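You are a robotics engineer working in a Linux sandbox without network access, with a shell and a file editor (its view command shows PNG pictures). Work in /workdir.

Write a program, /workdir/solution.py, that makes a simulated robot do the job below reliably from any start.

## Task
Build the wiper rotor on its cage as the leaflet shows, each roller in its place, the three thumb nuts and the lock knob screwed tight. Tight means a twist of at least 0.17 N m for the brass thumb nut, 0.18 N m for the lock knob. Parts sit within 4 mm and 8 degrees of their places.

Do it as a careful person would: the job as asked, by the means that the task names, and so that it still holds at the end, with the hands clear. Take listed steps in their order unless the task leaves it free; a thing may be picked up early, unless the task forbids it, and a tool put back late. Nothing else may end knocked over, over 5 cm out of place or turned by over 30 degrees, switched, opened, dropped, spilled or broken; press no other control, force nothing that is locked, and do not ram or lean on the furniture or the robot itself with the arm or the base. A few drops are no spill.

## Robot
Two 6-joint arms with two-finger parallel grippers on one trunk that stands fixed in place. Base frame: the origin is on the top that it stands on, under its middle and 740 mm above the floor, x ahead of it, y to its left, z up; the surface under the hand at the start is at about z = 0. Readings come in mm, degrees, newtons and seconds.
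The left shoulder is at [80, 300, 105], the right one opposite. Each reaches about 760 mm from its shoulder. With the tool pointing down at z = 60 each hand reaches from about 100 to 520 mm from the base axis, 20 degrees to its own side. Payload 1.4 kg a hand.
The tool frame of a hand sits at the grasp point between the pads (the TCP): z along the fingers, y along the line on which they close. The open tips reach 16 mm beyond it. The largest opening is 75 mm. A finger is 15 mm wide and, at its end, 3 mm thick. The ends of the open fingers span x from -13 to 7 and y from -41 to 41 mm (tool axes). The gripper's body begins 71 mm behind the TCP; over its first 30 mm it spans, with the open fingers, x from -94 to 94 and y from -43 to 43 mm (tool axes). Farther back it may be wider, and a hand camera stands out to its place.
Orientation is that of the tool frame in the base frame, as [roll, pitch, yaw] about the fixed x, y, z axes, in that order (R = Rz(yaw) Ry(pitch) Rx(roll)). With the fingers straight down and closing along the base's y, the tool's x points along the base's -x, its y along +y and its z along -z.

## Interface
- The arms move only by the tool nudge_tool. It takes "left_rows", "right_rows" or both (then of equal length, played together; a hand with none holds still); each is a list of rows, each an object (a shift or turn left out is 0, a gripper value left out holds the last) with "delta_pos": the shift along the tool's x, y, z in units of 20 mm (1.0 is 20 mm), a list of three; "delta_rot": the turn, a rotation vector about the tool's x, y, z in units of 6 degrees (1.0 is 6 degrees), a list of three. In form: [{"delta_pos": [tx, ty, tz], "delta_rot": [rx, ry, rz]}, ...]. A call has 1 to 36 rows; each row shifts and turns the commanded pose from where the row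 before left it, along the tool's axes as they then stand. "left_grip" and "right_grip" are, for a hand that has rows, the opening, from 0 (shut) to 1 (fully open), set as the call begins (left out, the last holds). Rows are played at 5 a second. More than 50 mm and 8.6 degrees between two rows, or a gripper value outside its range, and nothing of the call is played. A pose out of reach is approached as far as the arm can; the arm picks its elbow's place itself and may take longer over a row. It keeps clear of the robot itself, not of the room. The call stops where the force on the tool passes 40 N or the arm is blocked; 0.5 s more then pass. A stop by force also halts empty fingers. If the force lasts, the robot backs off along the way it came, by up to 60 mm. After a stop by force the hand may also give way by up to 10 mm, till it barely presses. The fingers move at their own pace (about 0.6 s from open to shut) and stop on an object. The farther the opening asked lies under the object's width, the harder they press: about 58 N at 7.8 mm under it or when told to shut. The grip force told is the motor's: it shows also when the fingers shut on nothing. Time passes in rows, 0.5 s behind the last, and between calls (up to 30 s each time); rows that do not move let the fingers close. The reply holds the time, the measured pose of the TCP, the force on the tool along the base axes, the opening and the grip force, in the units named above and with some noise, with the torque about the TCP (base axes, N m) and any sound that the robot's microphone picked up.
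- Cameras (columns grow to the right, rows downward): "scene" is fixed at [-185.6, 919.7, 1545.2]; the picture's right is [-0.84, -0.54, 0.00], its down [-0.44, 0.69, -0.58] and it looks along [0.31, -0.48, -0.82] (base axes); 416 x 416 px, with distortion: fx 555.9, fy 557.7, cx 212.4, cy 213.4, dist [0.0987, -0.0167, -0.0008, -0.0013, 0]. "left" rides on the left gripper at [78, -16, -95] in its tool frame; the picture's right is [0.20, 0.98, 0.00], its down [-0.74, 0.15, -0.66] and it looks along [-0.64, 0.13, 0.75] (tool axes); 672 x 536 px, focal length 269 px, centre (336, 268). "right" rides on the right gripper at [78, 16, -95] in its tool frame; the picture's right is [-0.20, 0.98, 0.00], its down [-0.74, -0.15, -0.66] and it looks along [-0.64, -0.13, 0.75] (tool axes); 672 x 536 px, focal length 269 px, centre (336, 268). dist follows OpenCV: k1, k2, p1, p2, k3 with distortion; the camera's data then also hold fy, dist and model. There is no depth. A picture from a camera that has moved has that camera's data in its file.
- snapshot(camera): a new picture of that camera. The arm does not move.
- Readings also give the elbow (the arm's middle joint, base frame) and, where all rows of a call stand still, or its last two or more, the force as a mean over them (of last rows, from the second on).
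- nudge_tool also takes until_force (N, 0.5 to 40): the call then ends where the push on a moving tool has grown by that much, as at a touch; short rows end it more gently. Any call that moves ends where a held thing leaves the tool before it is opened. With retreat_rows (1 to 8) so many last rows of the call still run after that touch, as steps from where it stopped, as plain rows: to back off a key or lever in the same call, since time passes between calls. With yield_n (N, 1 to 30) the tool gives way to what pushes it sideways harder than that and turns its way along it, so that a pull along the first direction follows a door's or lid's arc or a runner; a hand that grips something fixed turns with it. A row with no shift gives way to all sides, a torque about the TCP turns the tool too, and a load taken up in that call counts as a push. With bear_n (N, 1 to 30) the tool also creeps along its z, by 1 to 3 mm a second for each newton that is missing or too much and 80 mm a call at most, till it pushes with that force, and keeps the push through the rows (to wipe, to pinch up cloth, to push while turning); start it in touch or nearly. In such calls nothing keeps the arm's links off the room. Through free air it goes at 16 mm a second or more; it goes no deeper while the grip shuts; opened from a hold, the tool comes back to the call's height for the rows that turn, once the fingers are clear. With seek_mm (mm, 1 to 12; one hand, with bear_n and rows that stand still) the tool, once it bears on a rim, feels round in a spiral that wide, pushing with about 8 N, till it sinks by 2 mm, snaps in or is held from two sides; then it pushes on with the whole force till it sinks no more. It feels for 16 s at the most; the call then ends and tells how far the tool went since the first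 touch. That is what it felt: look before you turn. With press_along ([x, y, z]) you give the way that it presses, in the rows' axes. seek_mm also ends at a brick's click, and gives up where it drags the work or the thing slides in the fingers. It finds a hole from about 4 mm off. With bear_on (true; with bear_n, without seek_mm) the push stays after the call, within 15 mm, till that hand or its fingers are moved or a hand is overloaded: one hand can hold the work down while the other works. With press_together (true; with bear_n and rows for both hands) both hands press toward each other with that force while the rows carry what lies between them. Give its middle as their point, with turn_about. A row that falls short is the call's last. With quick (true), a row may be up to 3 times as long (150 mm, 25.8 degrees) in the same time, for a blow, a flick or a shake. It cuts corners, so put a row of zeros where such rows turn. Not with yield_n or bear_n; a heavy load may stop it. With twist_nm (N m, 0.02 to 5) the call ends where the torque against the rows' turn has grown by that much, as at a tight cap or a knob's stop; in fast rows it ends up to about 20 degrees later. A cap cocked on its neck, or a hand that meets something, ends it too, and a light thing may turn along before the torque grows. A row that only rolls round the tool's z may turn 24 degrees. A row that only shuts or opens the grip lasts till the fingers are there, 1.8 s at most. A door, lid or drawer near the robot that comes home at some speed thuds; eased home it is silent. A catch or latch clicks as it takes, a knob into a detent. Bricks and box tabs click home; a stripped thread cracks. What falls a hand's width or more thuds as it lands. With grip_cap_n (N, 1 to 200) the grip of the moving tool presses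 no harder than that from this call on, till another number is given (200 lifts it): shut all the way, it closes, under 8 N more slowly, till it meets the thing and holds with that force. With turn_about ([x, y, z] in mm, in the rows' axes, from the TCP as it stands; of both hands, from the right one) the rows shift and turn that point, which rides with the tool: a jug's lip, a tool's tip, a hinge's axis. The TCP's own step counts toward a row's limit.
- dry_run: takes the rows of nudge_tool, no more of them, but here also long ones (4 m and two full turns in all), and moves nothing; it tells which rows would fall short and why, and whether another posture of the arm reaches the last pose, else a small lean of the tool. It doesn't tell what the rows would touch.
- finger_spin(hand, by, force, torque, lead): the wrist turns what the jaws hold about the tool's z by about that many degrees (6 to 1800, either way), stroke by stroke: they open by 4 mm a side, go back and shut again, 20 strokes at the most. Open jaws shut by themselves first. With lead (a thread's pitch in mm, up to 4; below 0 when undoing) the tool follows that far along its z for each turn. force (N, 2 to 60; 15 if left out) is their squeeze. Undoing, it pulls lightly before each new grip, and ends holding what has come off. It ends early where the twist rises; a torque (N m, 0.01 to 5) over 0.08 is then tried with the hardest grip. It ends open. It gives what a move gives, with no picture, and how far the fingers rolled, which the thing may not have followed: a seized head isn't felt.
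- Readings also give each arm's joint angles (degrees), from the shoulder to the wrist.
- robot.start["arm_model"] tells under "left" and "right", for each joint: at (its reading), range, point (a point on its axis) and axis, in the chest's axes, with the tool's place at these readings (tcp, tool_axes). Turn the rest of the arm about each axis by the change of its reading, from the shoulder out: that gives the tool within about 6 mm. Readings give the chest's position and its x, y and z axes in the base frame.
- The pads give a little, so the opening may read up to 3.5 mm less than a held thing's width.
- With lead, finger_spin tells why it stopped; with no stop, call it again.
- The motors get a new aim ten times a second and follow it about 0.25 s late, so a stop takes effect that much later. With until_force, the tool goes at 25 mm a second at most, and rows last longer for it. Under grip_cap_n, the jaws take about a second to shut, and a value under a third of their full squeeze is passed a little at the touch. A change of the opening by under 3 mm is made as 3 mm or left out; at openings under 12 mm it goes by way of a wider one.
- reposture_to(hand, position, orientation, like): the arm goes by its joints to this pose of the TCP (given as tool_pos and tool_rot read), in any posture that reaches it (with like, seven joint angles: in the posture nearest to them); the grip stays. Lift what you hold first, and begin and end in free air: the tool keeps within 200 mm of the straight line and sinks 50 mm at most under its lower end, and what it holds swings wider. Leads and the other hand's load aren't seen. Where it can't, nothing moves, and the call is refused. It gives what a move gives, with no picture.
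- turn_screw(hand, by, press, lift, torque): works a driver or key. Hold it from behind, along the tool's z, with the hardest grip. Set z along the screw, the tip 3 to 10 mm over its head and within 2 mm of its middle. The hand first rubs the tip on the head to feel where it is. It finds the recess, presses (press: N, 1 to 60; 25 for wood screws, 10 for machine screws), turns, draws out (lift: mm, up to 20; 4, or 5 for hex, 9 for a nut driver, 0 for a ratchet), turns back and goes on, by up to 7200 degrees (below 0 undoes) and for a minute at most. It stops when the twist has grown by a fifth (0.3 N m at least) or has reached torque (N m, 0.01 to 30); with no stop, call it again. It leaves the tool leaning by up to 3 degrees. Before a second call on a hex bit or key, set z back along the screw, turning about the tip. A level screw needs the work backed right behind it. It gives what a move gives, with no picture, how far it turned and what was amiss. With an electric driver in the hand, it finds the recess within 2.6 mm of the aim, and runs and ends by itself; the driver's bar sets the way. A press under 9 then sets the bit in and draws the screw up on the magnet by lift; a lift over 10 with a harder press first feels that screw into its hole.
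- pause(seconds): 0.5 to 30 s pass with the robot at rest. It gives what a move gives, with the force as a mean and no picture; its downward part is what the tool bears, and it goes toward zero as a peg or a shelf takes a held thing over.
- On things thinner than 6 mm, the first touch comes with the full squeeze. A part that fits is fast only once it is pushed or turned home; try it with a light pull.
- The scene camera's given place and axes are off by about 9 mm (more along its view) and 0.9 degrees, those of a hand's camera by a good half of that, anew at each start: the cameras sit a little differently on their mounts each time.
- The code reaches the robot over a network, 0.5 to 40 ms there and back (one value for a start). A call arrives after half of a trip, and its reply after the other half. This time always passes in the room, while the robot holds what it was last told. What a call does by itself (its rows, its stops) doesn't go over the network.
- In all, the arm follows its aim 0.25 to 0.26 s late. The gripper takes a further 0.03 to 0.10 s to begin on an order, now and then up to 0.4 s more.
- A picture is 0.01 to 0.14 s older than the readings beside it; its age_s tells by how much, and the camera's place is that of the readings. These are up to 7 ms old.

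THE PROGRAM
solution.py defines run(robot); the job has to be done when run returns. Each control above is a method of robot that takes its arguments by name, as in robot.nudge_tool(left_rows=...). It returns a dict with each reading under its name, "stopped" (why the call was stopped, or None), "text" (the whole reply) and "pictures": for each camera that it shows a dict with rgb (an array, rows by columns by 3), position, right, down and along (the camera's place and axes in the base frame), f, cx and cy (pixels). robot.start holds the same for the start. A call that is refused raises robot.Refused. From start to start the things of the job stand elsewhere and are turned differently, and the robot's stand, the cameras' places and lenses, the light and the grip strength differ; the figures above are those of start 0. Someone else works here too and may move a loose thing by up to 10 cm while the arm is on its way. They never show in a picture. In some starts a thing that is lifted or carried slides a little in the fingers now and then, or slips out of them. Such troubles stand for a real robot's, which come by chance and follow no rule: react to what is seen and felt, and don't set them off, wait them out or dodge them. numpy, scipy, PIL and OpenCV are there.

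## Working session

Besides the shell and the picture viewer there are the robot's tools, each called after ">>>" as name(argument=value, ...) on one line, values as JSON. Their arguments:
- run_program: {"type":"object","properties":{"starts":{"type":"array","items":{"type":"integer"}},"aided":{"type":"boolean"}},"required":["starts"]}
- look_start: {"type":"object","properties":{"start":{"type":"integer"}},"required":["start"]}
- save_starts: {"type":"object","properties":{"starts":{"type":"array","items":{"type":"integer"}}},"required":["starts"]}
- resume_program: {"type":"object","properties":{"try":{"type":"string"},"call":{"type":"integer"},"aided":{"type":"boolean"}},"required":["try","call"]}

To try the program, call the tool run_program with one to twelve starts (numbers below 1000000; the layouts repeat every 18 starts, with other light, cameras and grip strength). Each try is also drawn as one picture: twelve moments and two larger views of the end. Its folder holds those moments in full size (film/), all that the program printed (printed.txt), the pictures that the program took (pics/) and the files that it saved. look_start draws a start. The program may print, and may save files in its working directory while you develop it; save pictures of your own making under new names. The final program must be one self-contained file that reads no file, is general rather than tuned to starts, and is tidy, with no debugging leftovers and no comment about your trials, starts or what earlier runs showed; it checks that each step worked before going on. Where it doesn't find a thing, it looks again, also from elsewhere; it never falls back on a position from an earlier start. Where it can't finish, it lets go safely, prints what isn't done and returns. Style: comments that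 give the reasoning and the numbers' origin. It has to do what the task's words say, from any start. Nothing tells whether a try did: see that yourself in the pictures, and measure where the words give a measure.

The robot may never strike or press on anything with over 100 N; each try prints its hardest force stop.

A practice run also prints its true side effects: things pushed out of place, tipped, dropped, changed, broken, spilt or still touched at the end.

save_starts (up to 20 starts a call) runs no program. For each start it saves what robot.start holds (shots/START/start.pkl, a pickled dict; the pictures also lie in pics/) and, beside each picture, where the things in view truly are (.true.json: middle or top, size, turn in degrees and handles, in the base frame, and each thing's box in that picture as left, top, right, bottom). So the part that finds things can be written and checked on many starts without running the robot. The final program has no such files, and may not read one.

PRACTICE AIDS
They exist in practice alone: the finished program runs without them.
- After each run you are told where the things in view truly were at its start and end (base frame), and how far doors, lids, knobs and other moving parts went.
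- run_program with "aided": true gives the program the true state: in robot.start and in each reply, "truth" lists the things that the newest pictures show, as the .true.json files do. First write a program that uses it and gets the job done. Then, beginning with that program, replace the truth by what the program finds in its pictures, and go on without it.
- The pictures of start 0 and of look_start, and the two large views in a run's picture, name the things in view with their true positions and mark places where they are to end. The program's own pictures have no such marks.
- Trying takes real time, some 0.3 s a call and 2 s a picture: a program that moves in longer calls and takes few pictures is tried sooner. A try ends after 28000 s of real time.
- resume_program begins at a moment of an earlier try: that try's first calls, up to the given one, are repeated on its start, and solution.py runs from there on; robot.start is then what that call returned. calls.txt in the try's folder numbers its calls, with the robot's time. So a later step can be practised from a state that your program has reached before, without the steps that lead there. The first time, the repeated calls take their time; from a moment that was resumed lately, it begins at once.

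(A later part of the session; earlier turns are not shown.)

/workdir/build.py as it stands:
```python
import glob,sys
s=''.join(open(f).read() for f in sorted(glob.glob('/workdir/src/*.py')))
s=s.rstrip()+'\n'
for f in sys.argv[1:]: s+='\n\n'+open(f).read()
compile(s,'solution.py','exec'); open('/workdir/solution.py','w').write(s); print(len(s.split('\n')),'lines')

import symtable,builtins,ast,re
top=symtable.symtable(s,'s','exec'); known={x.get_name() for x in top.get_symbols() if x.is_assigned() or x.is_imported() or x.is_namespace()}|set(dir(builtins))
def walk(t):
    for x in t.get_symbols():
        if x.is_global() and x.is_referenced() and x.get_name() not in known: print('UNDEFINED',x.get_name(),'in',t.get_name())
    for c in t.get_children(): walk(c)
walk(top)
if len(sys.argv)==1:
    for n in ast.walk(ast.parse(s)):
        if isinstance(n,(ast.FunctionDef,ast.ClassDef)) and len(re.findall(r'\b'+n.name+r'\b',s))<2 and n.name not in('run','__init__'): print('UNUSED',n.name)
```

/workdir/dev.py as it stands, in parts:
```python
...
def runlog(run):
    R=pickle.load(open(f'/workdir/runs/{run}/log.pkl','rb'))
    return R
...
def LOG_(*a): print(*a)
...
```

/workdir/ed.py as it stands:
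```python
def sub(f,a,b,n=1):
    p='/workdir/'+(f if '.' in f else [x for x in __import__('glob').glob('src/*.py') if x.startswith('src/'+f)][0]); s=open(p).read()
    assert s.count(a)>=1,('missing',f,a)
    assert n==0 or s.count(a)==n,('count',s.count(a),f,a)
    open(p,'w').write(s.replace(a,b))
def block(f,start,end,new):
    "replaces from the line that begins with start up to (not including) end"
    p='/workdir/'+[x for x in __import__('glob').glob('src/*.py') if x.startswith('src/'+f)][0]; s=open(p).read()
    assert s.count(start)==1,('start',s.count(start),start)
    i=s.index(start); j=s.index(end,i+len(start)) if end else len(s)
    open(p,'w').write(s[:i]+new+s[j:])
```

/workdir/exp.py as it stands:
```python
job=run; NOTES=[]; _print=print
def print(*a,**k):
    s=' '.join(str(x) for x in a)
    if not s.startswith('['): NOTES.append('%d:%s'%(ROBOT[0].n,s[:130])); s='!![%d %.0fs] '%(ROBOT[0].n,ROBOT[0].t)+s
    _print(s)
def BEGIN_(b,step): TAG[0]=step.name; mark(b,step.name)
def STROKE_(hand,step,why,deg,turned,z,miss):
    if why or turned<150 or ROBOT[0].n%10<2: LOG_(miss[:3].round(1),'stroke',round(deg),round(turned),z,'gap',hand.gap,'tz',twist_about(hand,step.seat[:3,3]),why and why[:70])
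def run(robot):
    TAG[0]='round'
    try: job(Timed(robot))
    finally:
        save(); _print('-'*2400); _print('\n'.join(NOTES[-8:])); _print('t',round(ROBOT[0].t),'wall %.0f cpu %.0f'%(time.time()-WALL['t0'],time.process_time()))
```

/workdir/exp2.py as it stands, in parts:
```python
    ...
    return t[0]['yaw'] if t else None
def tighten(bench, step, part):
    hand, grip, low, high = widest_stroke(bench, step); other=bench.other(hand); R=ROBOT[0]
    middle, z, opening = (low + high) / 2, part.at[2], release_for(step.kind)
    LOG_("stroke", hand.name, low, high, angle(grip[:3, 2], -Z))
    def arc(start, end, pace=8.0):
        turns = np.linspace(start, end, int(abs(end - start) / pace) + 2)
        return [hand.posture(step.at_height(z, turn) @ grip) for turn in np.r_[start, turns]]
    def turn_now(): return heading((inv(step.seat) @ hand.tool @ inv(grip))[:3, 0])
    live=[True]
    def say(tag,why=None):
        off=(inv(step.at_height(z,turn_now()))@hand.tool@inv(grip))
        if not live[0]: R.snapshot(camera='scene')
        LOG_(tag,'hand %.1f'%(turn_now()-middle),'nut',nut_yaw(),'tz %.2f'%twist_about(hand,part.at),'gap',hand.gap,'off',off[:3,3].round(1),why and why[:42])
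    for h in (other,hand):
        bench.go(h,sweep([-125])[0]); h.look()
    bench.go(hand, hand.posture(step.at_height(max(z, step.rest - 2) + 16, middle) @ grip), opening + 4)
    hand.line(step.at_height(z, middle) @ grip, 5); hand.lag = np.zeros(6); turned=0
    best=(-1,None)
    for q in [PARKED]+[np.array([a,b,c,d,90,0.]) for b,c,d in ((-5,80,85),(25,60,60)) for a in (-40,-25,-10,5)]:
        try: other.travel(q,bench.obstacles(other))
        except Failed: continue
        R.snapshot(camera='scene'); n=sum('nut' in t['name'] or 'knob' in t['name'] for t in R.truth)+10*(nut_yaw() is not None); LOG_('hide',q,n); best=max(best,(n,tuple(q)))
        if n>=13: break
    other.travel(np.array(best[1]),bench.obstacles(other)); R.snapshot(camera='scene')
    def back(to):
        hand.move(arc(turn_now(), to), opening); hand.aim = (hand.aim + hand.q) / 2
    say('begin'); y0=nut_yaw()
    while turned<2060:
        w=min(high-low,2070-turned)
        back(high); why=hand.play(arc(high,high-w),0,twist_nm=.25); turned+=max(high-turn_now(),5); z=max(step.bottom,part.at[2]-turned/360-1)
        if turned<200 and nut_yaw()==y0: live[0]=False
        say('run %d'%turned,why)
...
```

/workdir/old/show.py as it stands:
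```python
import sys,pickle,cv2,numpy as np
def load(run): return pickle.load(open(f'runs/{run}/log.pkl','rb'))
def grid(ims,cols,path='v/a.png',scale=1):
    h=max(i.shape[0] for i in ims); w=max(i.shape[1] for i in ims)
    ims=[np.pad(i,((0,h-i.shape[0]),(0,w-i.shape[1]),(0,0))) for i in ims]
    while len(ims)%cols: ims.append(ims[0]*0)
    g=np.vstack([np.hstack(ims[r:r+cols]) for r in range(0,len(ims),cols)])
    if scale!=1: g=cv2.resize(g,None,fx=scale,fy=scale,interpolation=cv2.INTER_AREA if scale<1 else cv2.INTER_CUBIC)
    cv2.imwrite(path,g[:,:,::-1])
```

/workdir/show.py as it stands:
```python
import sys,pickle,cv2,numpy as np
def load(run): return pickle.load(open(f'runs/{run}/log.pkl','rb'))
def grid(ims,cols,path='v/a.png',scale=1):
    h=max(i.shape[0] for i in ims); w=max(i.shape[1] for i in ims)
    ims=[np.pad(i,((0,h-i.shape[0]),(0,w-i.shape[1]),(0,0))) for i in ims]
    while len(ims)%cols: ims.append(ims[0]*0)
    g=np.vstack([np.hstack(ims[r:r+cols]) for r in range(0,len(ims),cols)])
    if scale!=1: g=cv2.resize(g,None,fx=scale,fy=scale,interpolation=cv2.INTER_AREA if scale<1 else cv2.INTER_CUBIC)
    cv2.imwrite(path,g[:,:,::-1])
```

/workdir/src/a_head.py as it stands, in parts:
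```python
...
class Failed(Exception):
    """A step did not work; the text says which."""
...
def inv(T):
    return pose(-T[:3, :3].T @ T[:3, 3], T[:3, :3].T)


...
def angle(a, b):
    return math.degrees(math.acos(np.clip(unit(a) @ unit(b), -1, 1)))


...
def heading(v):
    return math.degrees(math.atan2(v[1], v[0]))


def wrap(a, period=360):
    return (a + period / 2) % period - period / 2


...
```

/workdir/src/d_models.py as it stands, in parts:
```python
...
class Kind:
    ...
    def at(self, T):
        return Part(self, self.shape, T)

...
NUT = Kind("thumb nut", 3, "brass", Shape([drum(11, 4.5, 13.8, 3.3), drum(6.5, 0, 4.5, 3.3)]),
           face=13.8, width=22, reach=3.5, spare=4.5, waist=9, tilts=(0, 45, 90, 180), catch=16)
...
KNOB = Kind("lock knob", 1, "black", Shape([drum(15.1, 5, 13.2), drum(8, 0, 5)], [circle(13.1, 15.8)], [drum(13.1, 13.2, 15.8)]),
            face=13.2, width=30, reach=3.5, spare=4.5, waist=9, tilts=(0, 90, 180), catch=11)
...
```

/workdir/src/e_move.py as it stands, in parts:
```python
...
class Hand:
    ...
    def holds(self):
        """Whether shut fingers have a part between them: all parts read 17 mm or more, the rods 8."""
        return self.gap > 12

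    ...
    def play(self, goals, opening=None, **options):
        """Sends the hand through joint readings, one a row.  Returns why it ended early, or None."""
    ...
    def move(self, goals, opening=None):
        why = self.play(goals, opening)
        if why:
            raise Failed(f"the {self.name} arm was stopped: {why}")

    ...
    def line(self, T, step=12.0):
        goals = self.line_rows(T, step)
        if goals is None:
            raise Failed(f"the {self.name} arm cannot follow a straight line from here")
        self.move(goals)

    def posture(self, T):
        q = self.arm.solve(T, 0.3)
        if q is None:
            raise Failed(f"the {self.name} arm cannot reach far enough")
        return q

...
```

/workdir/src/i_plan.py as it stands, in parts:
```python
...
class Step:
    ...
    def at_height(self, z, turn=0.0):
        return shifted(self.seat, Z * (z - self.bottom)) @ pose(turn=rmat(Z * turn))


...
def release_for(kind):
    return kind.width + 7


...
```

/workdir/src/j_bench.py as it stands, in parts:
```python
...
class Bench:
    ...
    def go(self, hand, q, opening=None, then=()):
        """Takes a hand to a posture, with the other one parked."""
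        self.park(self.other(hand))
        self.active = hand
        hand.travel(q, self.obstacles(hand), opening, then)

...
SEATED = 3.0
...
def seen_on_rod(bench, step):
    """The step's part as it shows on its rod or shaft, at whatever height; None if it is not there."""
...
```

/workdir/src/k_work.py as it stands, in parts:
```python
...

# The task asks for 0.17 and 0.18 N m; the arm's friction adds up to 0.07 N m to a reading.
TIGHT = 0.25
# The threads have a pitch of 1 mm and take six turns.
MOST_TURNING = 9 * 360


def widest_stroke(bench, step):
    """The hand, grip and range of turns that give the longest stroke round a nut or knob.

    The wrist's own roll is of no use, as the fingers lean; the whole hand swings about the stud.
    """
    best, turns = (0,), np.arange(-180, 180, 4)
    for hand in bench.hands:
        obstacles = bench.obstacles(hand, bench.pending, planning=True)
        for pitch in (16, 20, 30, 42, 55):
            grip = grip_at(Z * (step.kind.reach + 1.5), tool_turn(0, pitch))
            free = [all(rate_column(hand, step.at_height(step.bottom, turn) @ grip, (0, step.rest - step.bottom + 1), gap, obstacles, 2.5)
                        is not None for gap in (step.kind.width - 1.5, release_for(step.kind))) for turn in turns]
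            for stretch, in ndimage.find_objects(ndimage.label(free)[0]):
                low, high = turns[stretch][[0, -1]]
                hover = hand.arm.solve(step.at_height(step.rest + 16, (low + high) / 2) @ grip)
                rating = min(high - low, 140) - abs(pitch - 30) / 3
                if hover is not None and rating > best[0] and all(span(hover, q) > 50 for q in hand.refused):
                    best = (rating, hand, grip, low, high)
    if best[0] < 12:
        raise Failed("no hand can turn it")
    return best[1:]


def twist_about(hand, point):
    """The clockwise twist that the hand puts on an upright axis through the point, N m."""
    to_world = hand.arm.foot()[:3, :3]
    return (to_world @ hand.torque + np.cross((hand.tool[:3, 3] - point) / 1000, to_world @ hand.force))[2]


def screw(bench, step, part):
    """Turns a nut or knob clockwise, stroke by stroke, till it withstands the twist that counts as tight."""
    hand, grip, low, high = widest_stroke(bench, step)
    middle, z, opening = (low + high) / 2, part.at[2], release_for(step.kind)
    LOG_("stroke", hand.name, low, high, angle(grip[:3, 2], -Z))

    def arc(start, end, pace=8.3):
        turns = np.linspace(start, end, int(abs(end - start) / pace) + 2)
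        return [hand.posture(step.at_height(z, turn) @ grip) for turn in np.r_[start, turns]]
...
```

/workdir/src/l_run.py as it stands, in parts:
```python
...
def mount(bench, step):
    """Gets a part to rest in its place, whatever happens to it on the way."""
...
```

>>> run_program(starts=[37,50,47], aided=true)

```text
start 37: the program ran to its end; ended at 741 s after 308 calls; force stops 0; side effects: none; picture: runs/026_start37/film.png
truly, at the start (base frame, mm): long roller middle [466.0, 21.0, 21.0], turned -30.0 degrees; short roller middle [317.0, 381.0, 11.0], turned 141.0 degrees; medium roller middle [160.0, 389.0, 16.0], turned -125.0 degrees; short roller middle [295.0, 257.0, 11.0], turned -47.0 degrees; long roller middle [419.0, 225.0, 21.0], turned -121.0 degrees; medium roller middle [272.0, -73.0, 16.0], turned 115.0 degrees; guide ring middle [421.0, -162.0, 16.0], turned -78.0 degrees; medium roller middle [439.0, 354.0, 16.0], turned 84.0 degrees; long roller middle [461.0, 212.0, 21.0], turned 9.0 degrees; short roller middle [206.0, 10.0, 11.0], turned -97.0 degrees; medium roller middle [334.0, 158.0, 16.0], turned -121.0 degrees; short roller middle [435.0, 466.0, 11.0], turned 117.0 degrees; long roller middle [401.0, 300.0, 21.0], turned 71.0 degrees; drive spider middle [265.0, -298.0, 37.0], turned 145.0 degrees; spreader disc middle [139.0, -68.0, 7.0], turned -118.0 degrees; hex coupling middle [221.0, -35.0, 10.0], turned 54.0 degrees
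truly, at the end (base frame, mm): long roller middle [466.0, 21.0, 21.0], turned -30.0 degrees; short roller middle [317.0, 381.0, 11.0], turned 141.0 degrees; medium roller middle [160.0, 389.0, 16.0], turned -125.0 degrees; short roller middle [295.0, 257.0, 11.0], turned -47.0 degrees; medium roller middle [272.0, -73.0, 16.0], turned 115.0 degrees; guide ring middle [421.0, -162.0, 16.0], turned -78.0 degrees; long roller middle [461.0, 212.0, 21.0], turned 9.0 degrees; short roller middle [435.0, 466.0, 11.0], turned 117.0 degrees; drive spider middle [370.0, 22.0, 193.0], turned 150.0 degrees; spreader disc middle [139.0, -68.0, 7.0], turned -118.0 degrees; hex coupling middle [221.0, -35.0, 10.0], turned 54.0 degrees; brass thumb nut middle [510.0, -250.0, 7.0], turned 109.0 degrees; brass thumb nut middle [355.0, -5.0, 169.0], turned 159.0 degrees; lock knob middle [180.0, -150.0, 8.0], turned -63.0 degrees; rotor leaflet middle [635.0, 273.0, 133.0], turned -94.0 degrees
32s]   undo hand 8.2 nut 159.0 tz -0.08 gap 20.4 off [ 0.2 -0.9  1. ] None
--------------------------------------------------------------------------------------------------------------------------------------------------------------------------------------------------------------------------------------------------------------------------------------------------------------------------------------------------------------------------------------------------------------------------------------------------------------------------------------------------------------------------------------------------------------------------------------------------------------------------------------------------------------------------------------------------------------------------------------------------------------------------------------------------------------------------------------------------------------------------------------------------------------------------------------------------------------------------------------------------------------------------------------------------------------------------------------------------------------------------------------------------------------------------------------------------------------------------------------------------------------------------------------------------------------------------------------------------------------------------------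----------------------------------------------------------------------------------------------------------------------------------------------------------------------------------------------------------------------------------------------------------------------------------------------------------------------------------------------------------------------------------------------------------------------------------------------------------------------------------------------------------------------------------------------------------------------------------------------------------------------------------------------------------------------------------------------------------------------------------------------------------------------------------------------------------------------------------------------------------------------------------------------------------------------------------------------------------------------------------------------------------------------------------------------------------------------------------------------------------------

t 741 wall 1206 cpu 73

start 50: the program ran to its end; ended at 483 s after 177 calls; force stops 0; side effects: none; picture: runs/026_start50/film.png
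truly, at the start (base frame, mm): long roller middle [354.0, 431.0, 21.0], turned -59.0 degrees; short roller middle [459.0, 73.0, 11.0], turned -147.0 degrees; medium roller middle [477.0, 224.0, 16.0], turned -47.0 degrees; short roller middle [317.0, 268.0, 11.0], turned 117.0 degrees; long roller middle [215.0, 343.0, 21.0], turned -84.0 degrees; medium roller middle [528.0, -92.0, 16.0], turned 28.0 degrees; guide ring middle [405.0, -210.0, 16.0], turned -70.0 degrees; medium roller middle [342.0, 158.0, 16.0], turned -65.0 degrees; long roller middle [213.0, 162.0, 21.0], turned -81.0 degrees; short roller middle [460.0, 300.0, 11.0], turned 27.0 degrees; medium roller middle [399.0, 335.0, 16.0], turned 146.0 degrees; short roller middle [537.0, 43.0, 11.0], turned 90.0 degrees; long roller middle [492.0, -40.0, 21.0], turned -4.0 degrees; drive spider middle [128.0, -23.0, 37.0], turned 131.0 degrees; spreader disc middle [360.0, -350.0, 7.0], turned -23.0 degrees; hex coupling middle [518.0, -304.0, 10.0], turned 44.0 degrees
truly, at the end (base frame, mm): long roller middle [354.0, 431.0, 21.0], turned -59.0 degrees; short roller middle [459.0, 73.0, 11.0], turned -147.0 degrees; medium roller middle [477.0, 224.0, 16.0], turned -47.0 degrees; short roller middle [317.0, 268.0, 11.0], turned 117.0 degrees; long roller middle [215.0, 343.0, 21.0], turned -84.0 degrees; medium roller middle [528.0, -92.0, 16.0], turned 28.0 degrees; guide ring middle [405.0, -210.0, 16.0], turned -70.0 degrees; medium roller middle [342.0, 158.0, 16.0], turned -65.0 degrees; long roller middle [213.0, 162.0, 21.0], turned -81.0 degrees; short roller middle [460.0, 300.0, 11.0], turned 27.0 degrees; medium roller middle [399.0, 335.0, 16.0], turned 146.0 degrees; short roller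 middle [537.0, 43.0, 11.0], turned 90.0 degrees; long roller middle [492.0, -40.0, 21.0], turned -4.0 degrees; drive spider middle [370.0, -29.0, 193.0], turned 150.0 degrees; spreader disc middle [360.0, -350.0, 7.0], turned -23.0 degrees; hex coupling middle [518.0, -304.0, 10.0], turned 44.0 degrees
-------------------------------------------------------------------------------------------------------------------------------------------------------------------------------------------------------------------------------------------------------------------------------------------------------------------------------------------------------------------------------------------------------------------------------------------------------------------------------------------------------------------------------------------------------------------------------------------------------------------------------------------------------------------------------------------------------------------------------------------------------------------------------------------------------------------------------------------------------------------------------------------------------------------------------------------------------------------------------------------------------------------------------------------------------------------------------------------------------------------------------------------------------------------------------------------------------------------------------------------------------------------------------------------------------------------------------------------------------------------------------------------------------------------------------------------------------------------------------------------------------------------------------------------------------------------------------------------------------------------------------------------------------------------------------------------------------------------------------------------------------------------------------------------------------------------------------------------------------------------------------------------------------------------------------------------------------------------------------------------------------------------------------------------------------------------------------------------------------------------------------------------------------------------------------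-------------------------------------------------------------------------------------------------------------------------------------------------------------------------------------------------------------------------------------------------------
177:The hands could not be cleared away: the right arm was stopped: stopped in row 5 (right hand): the held thing left the tool; the c
t 482 wall 727 cpu 66

start 47: the program ran to its end; ended at 471 s after 173 calls; force stops 0; side effects: none; picture: runs/026_start47/film.png
truly, at the start (base frame, mm): long roller middle [352.0, -43.0, 21.0], turned 132.0 degrees; short roller middle [277.0, -282.0, 11.0], turned -10.0 degrees; medium roller middle [374.0, 48.0, 16.0], turned -150.0 degrees; short roller middle [98.0, -42.0, 11.0], turned 99.0 degrees; long roller middle [396.0, 268.0, 21.0], turned -140.0 degrees; medium roller middle [374.0, 134.0, 16.0], turned -127.0 degrees; guide ring middle [418.0, -344.0, 16.0], turned -71.0 degrees; medium roller middle [226.0, 246.0, 16.0], turned -128.0 degrees; long roller middle [191.0, -149.0, 21.0], turned -100.0 degrees; short roller middle [254.0, -119.0, 11.0], turned 81.0 degrees; medium roller middle [63.0, -108.0, 16.0], turned -86.0 degrees; short roller middle [330.0, 174.0, 11.0], turned 39.0 degrees; long roller middle [300.0, 91.0, 21.0], turned 70.0 degrees; drive spider middle [267.0, -597.0, 37.0], turned -32.0 degrees; spreader disc middle [412.0, -532.0, 7.0], turned 45.0 degrees; hex coupling middle [278.0, -398.0, 10.0], turned -154.0 degrees
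truly, at the end (base frame, mm): short roller middle [277.0, -282.0, 11.0], turned -10.0 degrees; medium roller middle [374.0, 48.0, 16.0], turned -150.0 degrees; short roller middle [98.0, -42.0, 11.0], turned 99.0 degrees; long roller middle [396.0, 268.0, 21.0], turned -140.0 degrees; medium roller middle [374.0, 134.0, 16.0], turned -127.0 degrees; guide ring middle [418.0, -344.0, 16.0], turned -71.0 degrees; medium roller middle [226.0, 246.0, 16.0], turned -128.0 degrees; short roller middle [254.0, -119.0, 11.0], turned 81.0 degrees; medium roller middle [63.0, -108.0, 16.0], turned -86.0 degrees; short roller middle [330.0, 174.0, 11.0], turned 39.0 degrees; long roller middle [300.0, 91.0, 21.0], turned 70.0 degrees; drive spider middle [370.0, -162.0, 193.0], turned 30.0 degrees; spreader disc middle [412.0, -532.0, 7.0], turned 45.0 degrees; hex coupling middle [278.0, -398.0, 10.0], turned -154.0 degrees; brass thumb nut middle [527.0, -461.0, 7.0], turned 48.0 degrees; brass thumb nut middle [301.0, -348.0, 7.0], turned -11.0 degrees
-------------------------------------------------------------------------------------------------------------------------------------------------------------------------------------------------------------------------------------------------------------------------------------------------------------------------------------------------------------------------------------------------------------------------------------------------------------------------------------------------------------------------------------------------------------------------------------------------------------------------------------------------------------------------------------------------------------------------------------------------------------------------------------------------------------------------------------------------------------------------------------------------------------------------------------------------------------------------------------------------------------------------------------------------------------------------------------------------------------------------------------------------------------------------------------------------------------------------------------------------------------------------------------------------------------------------------------------------------------------------------------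-------------------------------------------------------------------------------------------------------------------------------------------------------------------------------------------------------------------------------------------------------------------------------------------------------------------------------------------------------------------------------------------------------------------------------------------------------------------------------------------------------------------------------------------------------------------------------------------------------------------------------------------------------------------------------------------------------------------------------------------------------------------------------------------------------------------------------------------------------------------------------------------------------------------------------------------------------------------------------------------------------------------------------------------------
173:The hands could not be cleared away: the right arm was stopped: stopped in row 7 (right hand): the held thing left the tool; the c
t 471 wall 731 cpu 75
```

```bash
cd /workdir; cat > fmt.py <<'E'
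import sys,re
o=''
for l in sys.stdin:
    m=re.match(r'\[\d+ \d+s\] +(.*?) hand (\S+) nut (.*?) tz (\S+) gap (\S+) off \[(.*?)\] (.*)',l)
    if not m: o+='\n'+l.strip()[:100]; continue
    o+=('' if m[1] in('step','dwell','undo','undone') or m[1].startswith(('run','approach')) else '\n')+(' |' if m[1] in('step','undo') else ' '+m[1])+' h%s n%s (%s)%s'%(m[2],m[3].replace('.0',''),m[4],' STOP'+m[7][14:17] if 'stop' in m[7] else '')
print(o)
E
grep -v '^-----' runs/026_start37/printed.txt | sed -n '/\] stroke/,$p' | python3 fmt.py
```

```text
[107 286s] stroke right -24 112 42.0
[118 332s] hide [-60.  -5.  80.  85.  90.   0.] 0
[120 335s] hide [-40.  -5.  80.  85.  90.   0.] 13
 begin h-0.1 n167 (-0.02) run 135 h-67.5 n31 (0.03) run 271 h-67.6 n-104 (0.03) run 406 h-67.8 n119 (0.01) run 542 h-67.9 n-17 (0.06) run 678 h-68.1 n-155 (0.03) run 814 h-67.8 n70 (0.05) run 950 h-68.2 n-68 (0.05) run 1086 h-67.6 n157 (0.03) run 1222 h-68.1 n20 (0.04) run 1358 h-68.4 n-116 (0.07) run 1494 h-68.0 n108 (0.02) run 1630 h-67.3 n-28 (0.05) run 1765 h-67.7 n-163 (0.02) run 1902 h-68.5 n59 (0.06) run 2038 h-67.9 n-77 (0.07) run 2069 h36.4 n-110 (0.04)
[154 482s] live [True]
 shut h50.2 n-109 (-0.04) approach tw 0.08 pace 2 h-47.8 n164 (0.25) undone h19.0 n-163 (-0.02)
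 shut h50.1 n-163 (-0.07) approach tw 0.12 pace 2 h-17.1 n160 (-0.03) STOP 2  undone h18.9 n-164 (-0.15)
 shut h50.0 n-164 (-0.02) approach tw 0.16 pace 2 h36.3 n-177 (-0.06) STOP 11 undone h19.0 n-138 (-0.03)
 shut h49.8 n-137 (-0.03) approach tw 0.20 pace 2 h-15.1 n165 (-0.08) STOP 2  undone h18.9 n-163 (-0.12)
 shut h49.8 n-163 (-0.05) approach tw 0.25 pace 2 h-18.1 n160 (0.11) undone h18.7 n-165 (-0.11)
 shut h49.8 n-165 (-0.06) approach tw 0.30 pace 2 h-18.2 n160 (0.26) undone h18.6 n-165 (-0.09)
 shut h49.8 n-165 (-0.00) approach tw 0.25 pace 8 h-18.6 n158 (0.24) undone h18.8 n-166 (-0.04)
 shut h10.0 n-166 (0.06) | h5.3 n-170 (0.07) | h0.5 n-175 (0.10) | h-4.1 n-180 (0.14) | h-8.6 n176 (0.13)
 shut h9.3 n176 (-0.00) | h6.3 n175 (0.34) | h1.0 n175 (0.04) | h-3.6 n175 (0.29) | h-8.5 n171 (0.40)
 shut h9.4 n171 (-0.01) | h6.8 n169 (0.47) | h1.8 n169 (0.13) | h-3.9 n169 (0.09) | h-8.5 n169 (0.13)
 shut h9.6 n169 (-0.01) | h7.0 n167 (0.26) | h2.0 n167 (0.20) | h-3.4 n167 (0.09) | h-8.5 n167 (0.15)
 shut h9.8 n167 (0.01) | h7.1 n166 (0.47) | h1.8 n166 (0.18) | h-3.4 n166 (0.28) | h-8.8 n166 (0.09)
 shut h9.7 n166 (0.11) | h7.4 n164 (0.47) | h2.3 n163 (0.28) | h-3.0 n163 (0.16) | h-8.9 n163 (0.15)
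 shut h9.8 n163 (0.06) | h7.6 n162 (0.49) | h2.3 n161 (0.47) | h-3.3 n161 (0.41) | h-8.0 n161 (0.16)
 shut h9.8 n161 (0.04) | h7.3 n160 (0.28) | h2.3 n160 (0.42) | h-2.8 n159 (0.38) | h-8.5 n159 (0.10)
 shut h9.9 n159 (0.02) | h7.2 n159 (0.31) | h2.7 n159 (0.23) | h-2.7 n158 (0.27) | h-8.2 n158 (0.15)
 seated tw 0.25 pace 3 h10.0 n158 (-0.06) STOP 5 
 seated tw 0.25 pace 3 h8.6 n158 (0.03) STOP 5 
 seated tw 0.25 pace 8 h-9.8 n158 (0.29)
 seated tw 0.25 pace 8 h-9.8 n157 (0.18)
 seated tw None pace 8 h-10.0 n157 (0.26)
 seated tw None pace 8 h-9.7 n157 (0.18)
 seated tw None pace 8 h-9.7 n157 (0.36)
 seated tw None pace 3 h-9.8 n156 (0.26)
 seated tw None pace 3 h-10.0 n156 (0.17)
 shut h-9.6 n156 (-0.00) | h-6.7 n156 (-0.17) | h-1.7 n156 (-0.10) | h3.8 n156 (-0.07) | h7.9 n156 (-0.34)
 shut h-9.7 n156 (0.03) | h-7.1 n157 (-0.18) | h-1.8 n157 (-0.31) | h3.8 n157 (-0.19) | h8.1 n157 (-0.19)
 shut h-9.8 n157 (-0.04) | h-7.5 n157 (-0.18) | h-2.1 n158 (-0.04) | h3.1 n158 (-0.05) | h7.8 n158 (-0.25)
 shut h-10.2 n158 (0.00) | h-7.2 n158 (-0.20) | h-1.9 n159 (-0.33) | h3.6 n159 (-0.21) | h8.2 n159 (-0.08)

t 741 wall 1206 cpu 73
```

```bash
cd /workdir && grep -h -B1 '\] stroke \(left\|right\)' runs/02[24]*/printed.txt | grep seen | awk '{print $NF}' | tr '\n' ' '; echo; for f in runs/024*/printed.txt; do sed -n '/MARK the lock knob/,$p' $f | grep seen | tr '\n' ' '; echo; done; for f in runs/024_start{36,48,49,53}/printed.txt; do sed -n '/MARK the spreader/,/MARK the lock/p' $f | grep -v '^---' | cut -c1-150; done | head -80
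```

```text
-1.08 -0.44 -0.9 -1.05 -6.01 -0.42 -0.56 0.92 -0.81 -6.69 -0.56 -0.43 1.99 -0.78 -0.83 -0.59 1.16 -0.53 -0.47 -0.59 2.37 -1.24 -6.97 -1.36 -1.2 0.48 -0.29 -0.49 -0.87 1.19 -0.61 -6.27 -6.4 -6.25 -0.66 -0.6 -0.68 -6.75 -6.83 1.21 -0.42 -1.35 -1.03 0.87 -0.19 -0.58 -0.93 0.5 -0.69 -0.48 -0.83 0.84 -0.75 -0.58 -6.74 -6.73 -6.8 -0.34 -0.85 -0.54 0.91 
[655 1682s] seen 0.86 1.19 [709 1885s] seen 0.92 -5.36 

[697 1766s] seen 0.83 1.21 [1376 3318s] seen 0.89 -5.12 
[1232 2985s] seen 0.77 0.87 [1958 4625s] seen 0.75 -5.28 
[689 1795s] seen 0.92 0.5 [741 1990s] seen 0.96 -5.12 
[617 1653s] seen 0.75 0.84 [669 1839s] seen 0.74 -5.22 

[680 1738s] seen 0.8 0.91 [732 1940s] seen 0.8 -4.81 533:Trouble with the thumb nut on the yellow rod: seen from close by, it is out of reach in this way 
[599 1577s] MARK the spreader disc on the shaft
[599 1577s] way right 0.91 30.0 0.0 [ 150.55 -189.84    0.85] None
[603 1584s] pick fit spreader disc 0.91 0.91 [1.3  1.42 0.82 0.   0.   0.  ]
[607 1590s] shut 22.7 [-0.57  0.79  0.89] [-0.27 -0.22  1.86] None
[611 1599s] gauge 0.95 0.95 [-0.11 -0.4   1.02 -0.67 -0.2   0.01] [ 0.25 -0.39  0.47 -0.08  0.04  0.05]
[613 1602s] lower -12.0 [  0.39  -0.62 -11.21   0.16  -0.52  -0.3 ] [2.7 1.1 1.3]
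[614 1604s] lower -12.0 [  0.33   0.47 -11.81   0.08  -0.45  -0.2 ] [ 1.5  0.1 -0.4]
[615 1605s] lower -12.0 [  0.36   0.92 -11.63   0.01  -0.51  -0.25] [-0.5 -0.7 -1.4]
[616 1606s] lowest 1.79 0.0 [0.5 0.5 0.6]
[620 1612s] seen 0.86 0.79
[620 1612s] MARK the hex coupling on the shaft
[620 1612s] way right -7.29 30.0 0.0 [483.7  -76.42   0.63] None
[622 1622s] pick fit hex coupling 0.97 1.0 [ 0.23  1.62  0.07  0.   -0.    3.  ]
[625 1628s] shut 23.7 [0.09 0.72 0.62] [0.75 0.21 0.87] None
[628 1638s] gauge 1.0 1.0 [ 0.14 -0.04  0.6  -0.04  0.01  0.03] [-0.05 -0.23 -0.24 -0.01 -0.08 -0.06]
[630 1642s] lower -12.0 [ -0.07   0.11 -11.98   0.04  -0.3   -0.16] [2.3 1.7 1.5]
[631 1643s] lower -12.0 [  0.48   0.53 -12.02  -0.06  -0.06  -0.15] [2.8 1.2 1.2]
[632 1644s] lowest 0.47 0.0 [0.6 0.2 1.1]
[636 1650s] seen 0.88 0.3
[636 1650s] MARK the lock knob on the shaft
[590 1558s] MARK the spreader disc on the shaft
[590 1558s] way right -2.71 0.0 0.0 [  -0.83 -210.37    0.75] (array([ 290., -540.,    0.]), 0.00011459665254114654)
[594 1569s] pick fit spreader disc 0.96 0.74 [-0.5   0.37  0.48  0.    0.   -0.  ]
[598 1574s] shut 22.0 [ 1.26 -0.58  1.33] [-0.36  0.01  2.46] None
[603 1596s] set down (np.float64(1.6331049570349254), np.float64(14.799746739216374)) [-0.2  0.2  3. ]
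[609 1607s] way right 2.19 30.0 0.0 [ 290.63 -538.94    1.71] None
[611 1612s] pick fit spreader disc 0.95 0.89 [-0.29 -0.78  0.55  0.    0.    0.  ]
[614 1617s] shut 23.0 [ 1.04 -0.36  0.64] [ 0.11 -0.39  1.93] None
[617 1628s] gauge 0.97 0.97 [ 0.1  -0.04  0.72 -0.06 -0.03  0.  ] [-0.58 -0.69  0.13  0.06 -0.07  0.07]
[619 1632s] lower -12.0 [ -0.47   0.61 -13.08  -0.17   0.    -0.14] [1.  0.4 0.8]
[620 1633s] lower -12.0 [ -0.23   0.22 -11.99  -0.07  -0.17  -0.14] [0.9 0.3 0.6]
[621 1635s] lower -12.0 [  0.53   0.16 -12.15  -0.28  -0.16  -0.24] [0.1 0.5 0.3]
[622 1635s] lowest 1.21 0.0 [-1.2 -0.1  0.7]
[626 1642s] seen 0.88 0.55
[626 1642s] MARK the hex coupling on the shaft
[626 1642s] way right -3.15 15.0 0.0 [ 425.45 -192.46    0.4 ] (array([ 290., -540.,    0.]), 0.00011459665254114654)
[628 1669s] pick fit hex coupling 0.93 1.0 [ 0.96 -0.47  0.13  0.    0.   -0.57]
[631 1675s] shut 26.8 [ 0.17  0.21 -0.48] [0.29 0.09 0.16] None
[634 1684s] set down (np.float64(1.072943644969168), np.float64(21.370181992025458)) [ 0.3 -0.1  3.8]
[640 1695s] way right 0.26 30.0 0.0 [ 290.05 -539.21    2.08] None
[642 1699s] pick fit hex coupling 1.0 1.0 [-0.13 -0.64 -0.18 -0.   -0.    0.09]
[645 1704s] shut 23.8 [-0.19 -0.15  0.8 ] [ 0.33 -0.39  1.05] None
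[648 1716s] gauge 1.0 1.0 [ 0.13 -0.03  0.77  0.08 -0.25  0.  ] [-0.41 -0.32  0.53  0.06  0.01 -0.09]
[650 1720s] lower -12.0 [ -0.41   0.44 -11.56   0.06  -0.24  -0.1 ] [ 1.3 -0.1  0.6]
[651 1721s] lower -12.0 [ -0.06   0.43 -11.38   0.06  -0.44   0.  ] [-0.4 -0.4  0.4]
[652 1722s] lowest 1.18 0.0 [1.8 0.8 2.5]
[656 1727s] seen 0.86 -0.02
[656 1727s] MARK the lock knob on the shaft
[545 1502s] MARK the spreader disc on the shaft
[545 1502s] way right -5.82 30.0 0.0 [ 164.75 -330.73    0.71] None
!![547 1505s] Trouble with the spreader disc on the shaft: the right arm would come too near the robot's body
[547 1505s] way right -9.62 30.0 0.0 [ 164.75 -330.73    0.71] None
!![548 1505s] Trouble with the spreader disc on the shaft: the right arm would come too near the robot's body
[548 1505s] way right -0.96 0.0 0.0 [ 164.75 -330.73    0.71] (array([190.,   0.,   0.]), 0.00011459665254114654)
[551 1514s] pick fit spreader disc 0.92 0.93 [ 0.44 -1.    0.02  0.    0.    0.  ]
[555 1520s] shut 22.4 [-0.05  0.18  1.33] [0.5  0.15 3.2 ] None
[559 1536s] set down (np.float64(1.2855803929181815), np.float64(14.491196568508725)) [ 0.4 -0.9  4. ]
[565 1548s] way right 2.54 30.0 0.0 [188.32  -1.27   1.72] None
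[567 1554s] pick fit spreader disc 0.89 0.92 [-0.07  0.59  0.24  0.    0.    0.  ]
[570 1559s] shut 22.4 [0.05 0.32 0.55] [ 0.05 -0.3   1.33] None
[573 1569s] gauge 0.91 0.91 [-0.06 -0.15  0.48  0.2   0.44 -0.  ] [-0.29 -0.34  0.39  0.05  0.05 -0.01]
[575 1572s] lower -12.0 [ -0.09   2.28 -11.42  -0.08   0.12  -0.01] [ 0.5  0.  -0.2]
[576 1574s] lower -12.0 [ -0.31   0.75 -10.85  -0.31  -0.26  -0.21] [ 1.9 -1.   1. ]
[577 1575s] lower -12.0 [ -0.01   0.34 -11.21  -0.43  -0.18  -0.16] [-0.8  0.2 -1.7]
[578 1576s] lowest 1.6 0.0 [ 0.5 -0.4  1.9]
[582 1582s] seen 0.89 0.76
[582 1582s] MARK the hex coupling on the shaft
[582 1582s] way right 1.55 30.0 0.0 [ 243.41 -398.66    0.5 ] None
[584 1587s] pick fit hex coupling 0.98 1.0 [ 0.54 -1.23 -0.07 -0.   -0.   -6.01]
[587 1592s] shut 25.5 [-0.3   0.08 -0.5 ] [ 0.48 -0.11  0.14] None
[590 1602s] gauge 0.95 0.95 [-0.65 -0.14  1.    0.17  0.47 -0.24] [-0.52 -0.29  0.89  0.1  -0.   -0.15]
[592 1606s] lower -12.0 [ -0.18  -0.53 -11.15   0.    -0.28  -0.21] [1.3 1.2 1.4]
[593 1607s] lower -12.0 [-0.18 -0.33 -0.48  0.67 -2.14 -0.15] [ 0.  -0.5  3.4]
[595 1612s] lower -12.0 [ 0.11 -1.28 -0.62 -0.09 -2.08 -0.5 ] [-1.3  0.5  3.7]
[597 1618s] lower -12.0 [ 1.89 -1.21 -7.9  -0.72 -1.41 -0.56] [1.9 0.6 0.7]
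[598 1618s] lowest 6.73 0.0 [0.1 0.5 1.7]
[602 1624s] seen 0.88 0.18
[602 1624s] MARK the lock knob on the shaft
[623 1626s] MARK the spreader disc on the shaft
[623 1626s] way right 0.75 30.0 0.0 [ 109.2  -452.03    0.41] None
```

```bash
cd /workdir && python3 - <<'E'
from ed import *
block('k','# The task asks for 0.17','def widest_stroke','''# The task asks for 0.17 and 0.18 N m; the arm's friction adds up to 0.07 N m to a reading.
TIGHT = 0.25
# From the first thread to the seat, in degrees: about six turns of 1 mm.
RUN_DOWN = {NUT: 2140, KNOB: 2215}
# A seated nut goes on by some 30 degrees while the twist rises, and ever more the fingers slip on it.  In a long
# stroke they would then wander off it, so the last strokes are short, and they add up to well over that.
SHORT_STROKE, OVERRUN = 24, 110


''')
block('k','def screw(',None,'''def screw(bench, step, part, left):
    """Turns a nut or knob clockwise, stroke by stroke, by the degrees that are left to its seat, and on till it is tight.

    Returns whether it has twice withstood the twist that counts as tight.
    """
    hand, grip, low, high = widest_stroke(bench, step)
    middle, z, opening = (low + high) / 2, part.at[2], release_for(step.kind)
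    LOG_("stroke", hand.name, low, high, angle(grip[:3, 2], -Z), left)

    def arc(start, end):
        turns = np.linspace(start, end, int(abs(end - start) / 8) + 2)
        return [hand.posture(step.at_height(z, middle + turn) @ grip) for turn in np.r_[start, turns]]

    def turn_now():
        return wrap(heading((inv(step.seat) @ hand.tool @ inv(grip))[:3, 0]) - middle)

    bench.go(hand, hand.posture(step.at_height(max(z, step.rest - 2) + 16, middle) @ grip), opening + 4)
    felt = 0
    try:
        hand.line(step.at_height(z, middle) @ grip, 5)
        hand.lag = np.zeros(6)
        while left > -(OVERRUN if felt >= 2 else 5 * OVERRUN):
            half = np.clip(0 if felt else left - 20, SHORT_STROKE, high - low) / 2
            hand.move(arc(turn_now(), half), opening)
            # Over many strokes the command could drift off the stud; booking half of each miss keeps it there.
            hand.aim = (hand.aim + hand.q) / 2
            # The strokes that tighten it run to their end; the others stop where the twist rises.
            stopped = hand.play(arc(half, -half), 0, **({} if -OVERRUN < left < 45 else {"twist_nm": TIGHT}))
            if not hand.holds():
                raise Failed("the fingers lost it")
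            turned = max(half - turn_now(), 10)
            left, z = left - turned, max(step.bottom, min(z, part.at[2] - 1) - turned / 360)
            # A twist well before the seat is a mere jolt, unless it comes again and again.
            resists = "torque" in (stopped or "") or twist_about(hand, part.at) > TIGHT
            felt = felt + 1 if resists else felt * (left < 45)
            if felt == 3:
                left = min(left, 0)
            STROKE_(hand, step, stopped, turned, left, felt)
        return felt >= 2
    finally:
        hand.move(arc(turn_now(), 0), opening)
        hand.line(step.at_height(step.rest + 14, middle) @ grip, 6)


''')
block('l','def tighten(','def run(','''def tighten(bench, step, part):
    """Screws a nut or knob home, and looks whether it has gone down all the way."""
    left = RUN_DOWN[step.kind]
    for last in (False, False, False, False, True):
        try:
            tight = screw(bench, step, part, left)
        except Failed as trouble:
            print(f"Trouble in screwing {step.name}: {trouble}")
            tight = False
        part = seen_on_rod(bench, step)
        if part is None:
            bench.pending = None
            part, left = mount(bench, step), RUN_DOWN[step.kind]
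        elif part.at[2] < step.bottom + SEATED and (tight or last):
            if not tight:
                print(f"Not sure that {step.name} is tight: the fingers slip before they feel it")
            return
        else:
            # A picture gives the height to half a turn or so; too few turns do less harm than too many.
            left = max(part.at[2] - step.bottom - 0.5, 0) * 360
    raise Failed(f"{step.name} could not be screwed home")


''')
s=open('exp.py').read()
i=s.index('def STROKE_'); j=s.index('def run(robot)')
s=s[:i]+'''def STROKE_(hand,step,why,turned,left,felt):
    if why or left<100 or felt: LOG_('stroke',round(turned),'left',round(left),'felt',felt,'gap',hand.gap,'tz',twist_about(hand,step.seat[:3,3]),why and why[:70])
'''+s[j:]
open('exp.py','w').write(s)
E
python3 build.py
```

```text
2258 lines
UNDEFINED LOG_ in gauge
UNDEFINED LOG_ in seen_on_rod
UNDEFINED LOG_ in pick
UNDEFINED LOG_ in set_down
UNDEFINED LOG_ in lower
UNDEFINED LOG_ in screw
UNDEFINED STROKE_ in screw
UNDEFINED LOG_ in bring
UNDEFINED BEGIN_ in run
```

```bash
cd /workdir && export OMP_NUM_THREADS=1 && python3 - <<'E'
from ed import *
sub('k','''            # A twist well before the seat is a mere jolt, unless it comes again and again.
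            resists = "torque" in (stopped or "") or twist_about(hand, part.at) > TIGHT
            felt = felt + 1 if resists else felt * (left < 45)
            if felt == 3:
                left = min(left, 0)
''','''            if "torque" in (stopped or "") or twist_about(hand, part.at) > TIGHT:
                felt += 1
                # The seat is not where the count has it if it is first felt later, or three times in a row sooner.
                left = 0 if felt == (1 if left < 0 else 3) else left
            elif left > 45:
                felt = 0
''')
E
for s in 23 29; do grep -v '^-----' runs/021_start$s/printed.txt | sed -n '/MARK the drive spider/,$p' | cut -c1-200 | head -14; done
python3 - <<'E'
exec(open('dev.py').read())
for run,c in (('021_start23',303),('021_start29',325)):
    R=runlog(run)
    for l in R['log']:
        if l['call']>=c-12 and l['call']<c+30: print(run,l['call'],l['h'],[t for t in l['truth'] if 'spider' in t['name']])
E
```

```text
[283 733s] MARK the drive spider on the rods
[283 733s] way left 1.86 36.0 0.0 [ 309.78 -205.89    0.53] None
[285 740s] pick fit drive spider 0.81 1.0 [-0.15 -0.31  1.12 -0.    0.   -0.14]
[288 748s] shut 17.0 [-0.57 -0.34  5.75] [0.36 0.1  0.83] None
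[291 758s] gauge 0.83 0.83 [ 0.15 -0.21 -0.14  0.01  0.03  0.06] [-0.07 -0.59  0.38  0.17  0.21  0.17]
[293 762s] lower -12.0 [ -0.35  -0.88 -12.65  -0.04  -0.29   0.19] [ 1.9 -0.3 -0.6]
[294 763s] lowest 1.5 0.0 [0.9 1.3 2.1]
[298 769s] seen 0.23 19.99
[300 774s] seen 0.2 -0.11
!![303 778s] SOUND thud
!![303 781s] Trouble with the drive spider on the rods: the left arm was stopped: stopped in row 11 (left hand): the held thing left the tool; the commanded pose is now the measured one
!![303 781s] Trouble with the drive spider on the rods: none is known to be on the table
[305 785s] seen 0.16 0.2
[307 790s] seen 0.36 12.55
[280 691s] MARK the drive spider on the rods
[280 691s] way right 5.85 30.0 0.0 [ 248.06 -613.23   -0.27] None
[282 698s] pick fit drive spider 0.84 0.98 [ 0.1   0.48  1.41  0.    0.   -0.13]
[285 705s] shut 17.2 [-0.94  1.52  0.09] [-0.62  0.71  0.48] None
[288 714s] gauge 0.82 0.82 [-0.03 -0.06  0.01  0.04  0.55 -0.21] [ 0.17  0.24  0.82 -0.02  0.28 -0.01]
[290 719s] lower -12.0 [  0.1    0.01 -12.37  -0.13  -0.06  -0.12] [3.2 0.  0.9]
[291 720s] lowest 1.55 0.0 [1.  0.1 0.9]
[295 725s] seen 0.23 19.91
[297 730s] seen 0.21 19.71
!![325 819s] SOUND thud
!![325 824s] Trouble with the drive spider on the rods: the right arm was stopped: stopped in row 20 (right hand): the held thing left the tool; the commanded pose is now the measured one
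!![325 824s] Trouble with the drive spider on the rods: none is known to be on the table
[328 834s] seen 0.23 12.53
[330 838s] seen 0.17 12.45
021_start23 291 left [{'name': 'drive spider', 'centre': [369.0, 125.0, 223.0], 'size': [89.0, 79.0, 73.0], 'yaw': 150.0, 'tilt': 2, 'foot_top_z': [185.0, 261.0]}]
021_start23 298 left [{'name': 'drive spider', 'centre': [365.0, 135.0, 217.0], 'size': [89.0, 79.0, 73.0], 'yaw': 149.0, 'tilt': 20, 'foot_top_z': [163.0, 272.0]}]
021_start23 300 left [{'name': 'drive spider', 'centre': [342.0, 166.0, 254.0], 'size': [89.0, 79.0, 73.0], 'yaw': -159.0, 'tilt': 32, 'foot_top_z': [192.0, 315.0]}]
021_start23 302 left [{'name': 'drive spider', 'centre': [306.0, 124.0, 148.0], 'size': [89.0, 79.0, 73.0], 'yaw': -85.0, 'tilt': 82, 'foot_top_z': [85.0, 212.0]}]
021_start23 305 left [{'name': 'drive spider', 'centre': [267.0, 128.0, 12.0], 'size': [89.0, 79.0, 73.0], 'yaw': -144.0, 'tilt': 116, 'foot_top_z': [-57.0, 82.0]}]
021_start23 307 left [{'name': 'drive spider', 'centre': [267.0, 128.0, 12.0], 'size': [89.0, 79.0, 73.0], 'yaw': -144.0, 'tilt': 116, 'foot_top_z': [-57.0, 82.0]}]
021_start23 309 left [{'name': 'drive spider', 'centre': [267.0, 128.0, 12.0], 'size': [89.0, 79.0, 73.0], 'yaw': -144.0, 'tilt': 116, 'foot_top_z': [-57.0, 82.0]}]
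021_start23 311 left [{'name': 'drive spider', 'centre': [267.0, 128.0, 12.0], 'size': [89.0, 79.0, 73.0], 'yaw': -144.0, 'tilt': 116, 'foot_top_z': [-57.0, 82.0]}]
021_start23 313 left [{'name': 'drive spider', 'centre': [267.0, 128.0, 12.0], 'size': [89.0, 79.0, 73.0], 'yaw': -144.0, 'tilt': 116, 'foot_top_z': [-57.0, 82.0]}]
021_start23 316 right [{'name': 'drive spider', 'centre': [267.0, 128.0, 12.0], 'size': [89.0, 79.0, 73.0], 'yaw': -144.0, 'tilt': 116, 'foot_top_z': [-57.0, 82.0]}]
021_start23 318 right [{'name': 'drive spider', 'centre': [267.0, 128.0, 12.0], 'size': [89.0, 79.0, 73.0], 'yaw': -144.0, 'tilt': 116, 'foot_top_z': [-57.0, 82.0]}]
021_start23 321 right [{'name': 'drive spider', 'centre': [267.0, 128.0, 12.0], 'size': [89.0, 79.0, 73.0], 'yaw': -144.0, 'tilt': 116, 'foot_top_z': [-57.0, 82.0]}]
021_start23 323 right [{'name': 'drive spider', 'centre': [267.0, 128.0, 12.0], 'size': [89.0, 79.0, 73.0], 'yaw': -144.0, 'tilt': 116, 'foot_top_z': [-57.0, 82.0]}]
021_start23 325 right [{'name': 'drive spider', 'centre': [267.0, 128.0, 12.0], 'size': [89.0, 79.0, 73.0], 'yaw': -144.0, 'tilt': 116, 'foot_top_z': [-57.0, 82.0]}]
021_start23 327 right [{'name': 'drive spider', 'centre': [267.0, 128.0, 12.0], 'size': [89.0, 79.0, 73.0], 'yaw': -144.0, 'tilt': 116, 'foot_top_z': [-57.0, 82.0]}]
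021_start23 329 right [{'name': 'drive spider', 'centre': [267.0, 128.0, 12.0], 'size': [89.0, 79.0, 73.0], 'yaw': -144.0, 'tilt': 116, 'foot_top_z': [-57.0, 82.0]}]
021_start23 331 right [{'name': 'drive spider', 'centre': [267.0, 128.0, 12.0], 'size': [89.0, 79.0, 73.0], 'yaw': -144.0, 'tilt': 116, 'foot_top_z': [-57.0, 82.0]}]
021_start29 313 left [{'name': 'drive spider', 'centre': [192.0, -509.0, 224.0], 'size': [89.0, 79.0, 73.0], 'yaw': -46.0, 'tilt': 6, 'foot_top_z': [182.0, 267.0]}]
021_start29 315 left [{'name': 'drive spider', 'centre': [192.0, -509.0, 224.0], 'size': [89.0, 79.0, 73.0], 'yaw': -46.0, 'tilt': 6, 'foot_top_z': [182.0, 267.0]}]
021_start29 317 left [{'name': 'drive spider', 'centre': [192.0, -509.0, 224.0], 'size': [89.0, 79.0, 73.0], 'yaw': -46.0, 'tilt': 6, 'foot_top_z': [182.0, 267.0]}]
021_start29 319 left [{'name': 'drive spider', 'centre': [192.0, -509.0, 224.0], 'size': [89.0, 79.0, 73.0], 'yaw': -46.0, 'tilt': 6, 'foot_top_z': [181.0, 267.0]}]
021_start29 321 left [{'name': 'drive spider', 'centre': [192.0, -509.0, 224.0], 'size': [89.0, 79.0, 73.0], 'yaw': -46.0, 'tilt': 6, 'foot_top_z': [181.0, 267.0]}]
021_start29 323 left [{'name': 'drive spider', 'centre': [192.0, -509.0, 224.0], 'size': [89.0, 79.0, 73.0], 'yaw': -46.0, 'tilt': 6, 'foot_top_z': [181.0, 267.0]}]
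021_start29 328 right [{'name': 'drive spider', 'centre': [144.0, -720.0, 11.0], 'size': [89.0, 79.0, 73.0], 'yaw': -122.0, 'tilt': 112, 'foot_top_z': [-56.0, 79.0]}]
021_start29 330 right [{'name': 'drive spider', 'centre': [144.0, -720.0, 11.0], 'size': [89.0, 79.0, 73.0], 'yaw': -122.0, 'tilt': 112, 'foot_top_z': [-56.0, 79.0]}]
021_start29 332 right [{'name': 'drive spider', 'centre': [144.0, -720.0, 11.0], 'size': [89.0, 79.0, 73.0], 'yaw': -122.0, 'tilt': 112, 'foot_top_z': [-56.0, 79.0]}]
021_start29 334 right [{'name': 'drive spider', 'centre': [144.0, -720.0, 11.0], 'size': [89.0, 79.0, 73.0], 'yaw': -122.0, 'tilt': 112, 'foot_top_z': [-56.0, 79.0]}]
021_start29 336 right [{'name': 'drive spider', 'centre': [144.0, -720.0, 11.0], 'size': [89.0, 79.0, 73.0], 'yaw': -122.0, 'tilt': 112, 'foot_top_z': [-56.0, 79.0]}]
021_start29 338 right [{'name': 'drive spider', 'centre': [144.0, -720.0, 11.0], 'size': [89.0, 79.0, 73.0], 'yaw': -122.0, 'tilt': 112, 'foot_top_z': [-56.0, 79.0]}]
021_start29 340 right [{'name': 'drive spider', 'centre': [144.0, -720.0, 11.0], 'size': [89.0, 79.0, 73.0], 'yaw': -122.0, 'tilt': 112, 'foot_top_z': [-56.0, 79.0]}]
021_start29 342 right [{'name': 'drive spider', 'centre': [144.0, -720.0, 11.0], 'size': [89.0, 79.0, 73.0], 'yaw': -122.0, 'tilt': 112, 'foot_top_z': [-56.0, 79.0]}]
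021_start29 344 right [{'name': 'drive spider', 'centre': [144.0, -720.0, 11.0], 'size': [89.0, 79.0, 73.0], 'yaw': -122.0, 'tilt': 112, 'foot_top_z': [-56.0, 79.0]}]
021_start29 346 right [{'name': 'drive spider', 'centre': [144.0, -720.0, 11.0], 'size': [89.0, 79.0, 73.0], 'yaw': -122.0, 'tilt': 112, 'foot_top_z': [-56.0, 79.0]}]
021_start29 348 right [{'name': 'drive spider', 'centre': [144.0, -720.0, 11.0], 'size': [89.0, 79.0, 73.0], 'yaw': -122.0, 'tilt': 112, 'foot_top_z': [-56.0, 79.0]}]
021_start29 350 right [{'name': 'drive spider', 'centre': [144.0, -720.0, 11.0], 'size': [89.0, 79.0, 73.0], 'yaw': -122.0, 'tilt': 112, 'foot_top_z': [-56.0, 79.0]}]
021_start29 353 left [{'name': 'drive spider', 'centre': [144.0, -720.0, 11.0], 'size': [89.0, 79.0, 73.0], 'yaw': -122.0, 'tilt': 112, 'foot_top_z': [-56.0, 79.0]}]
```

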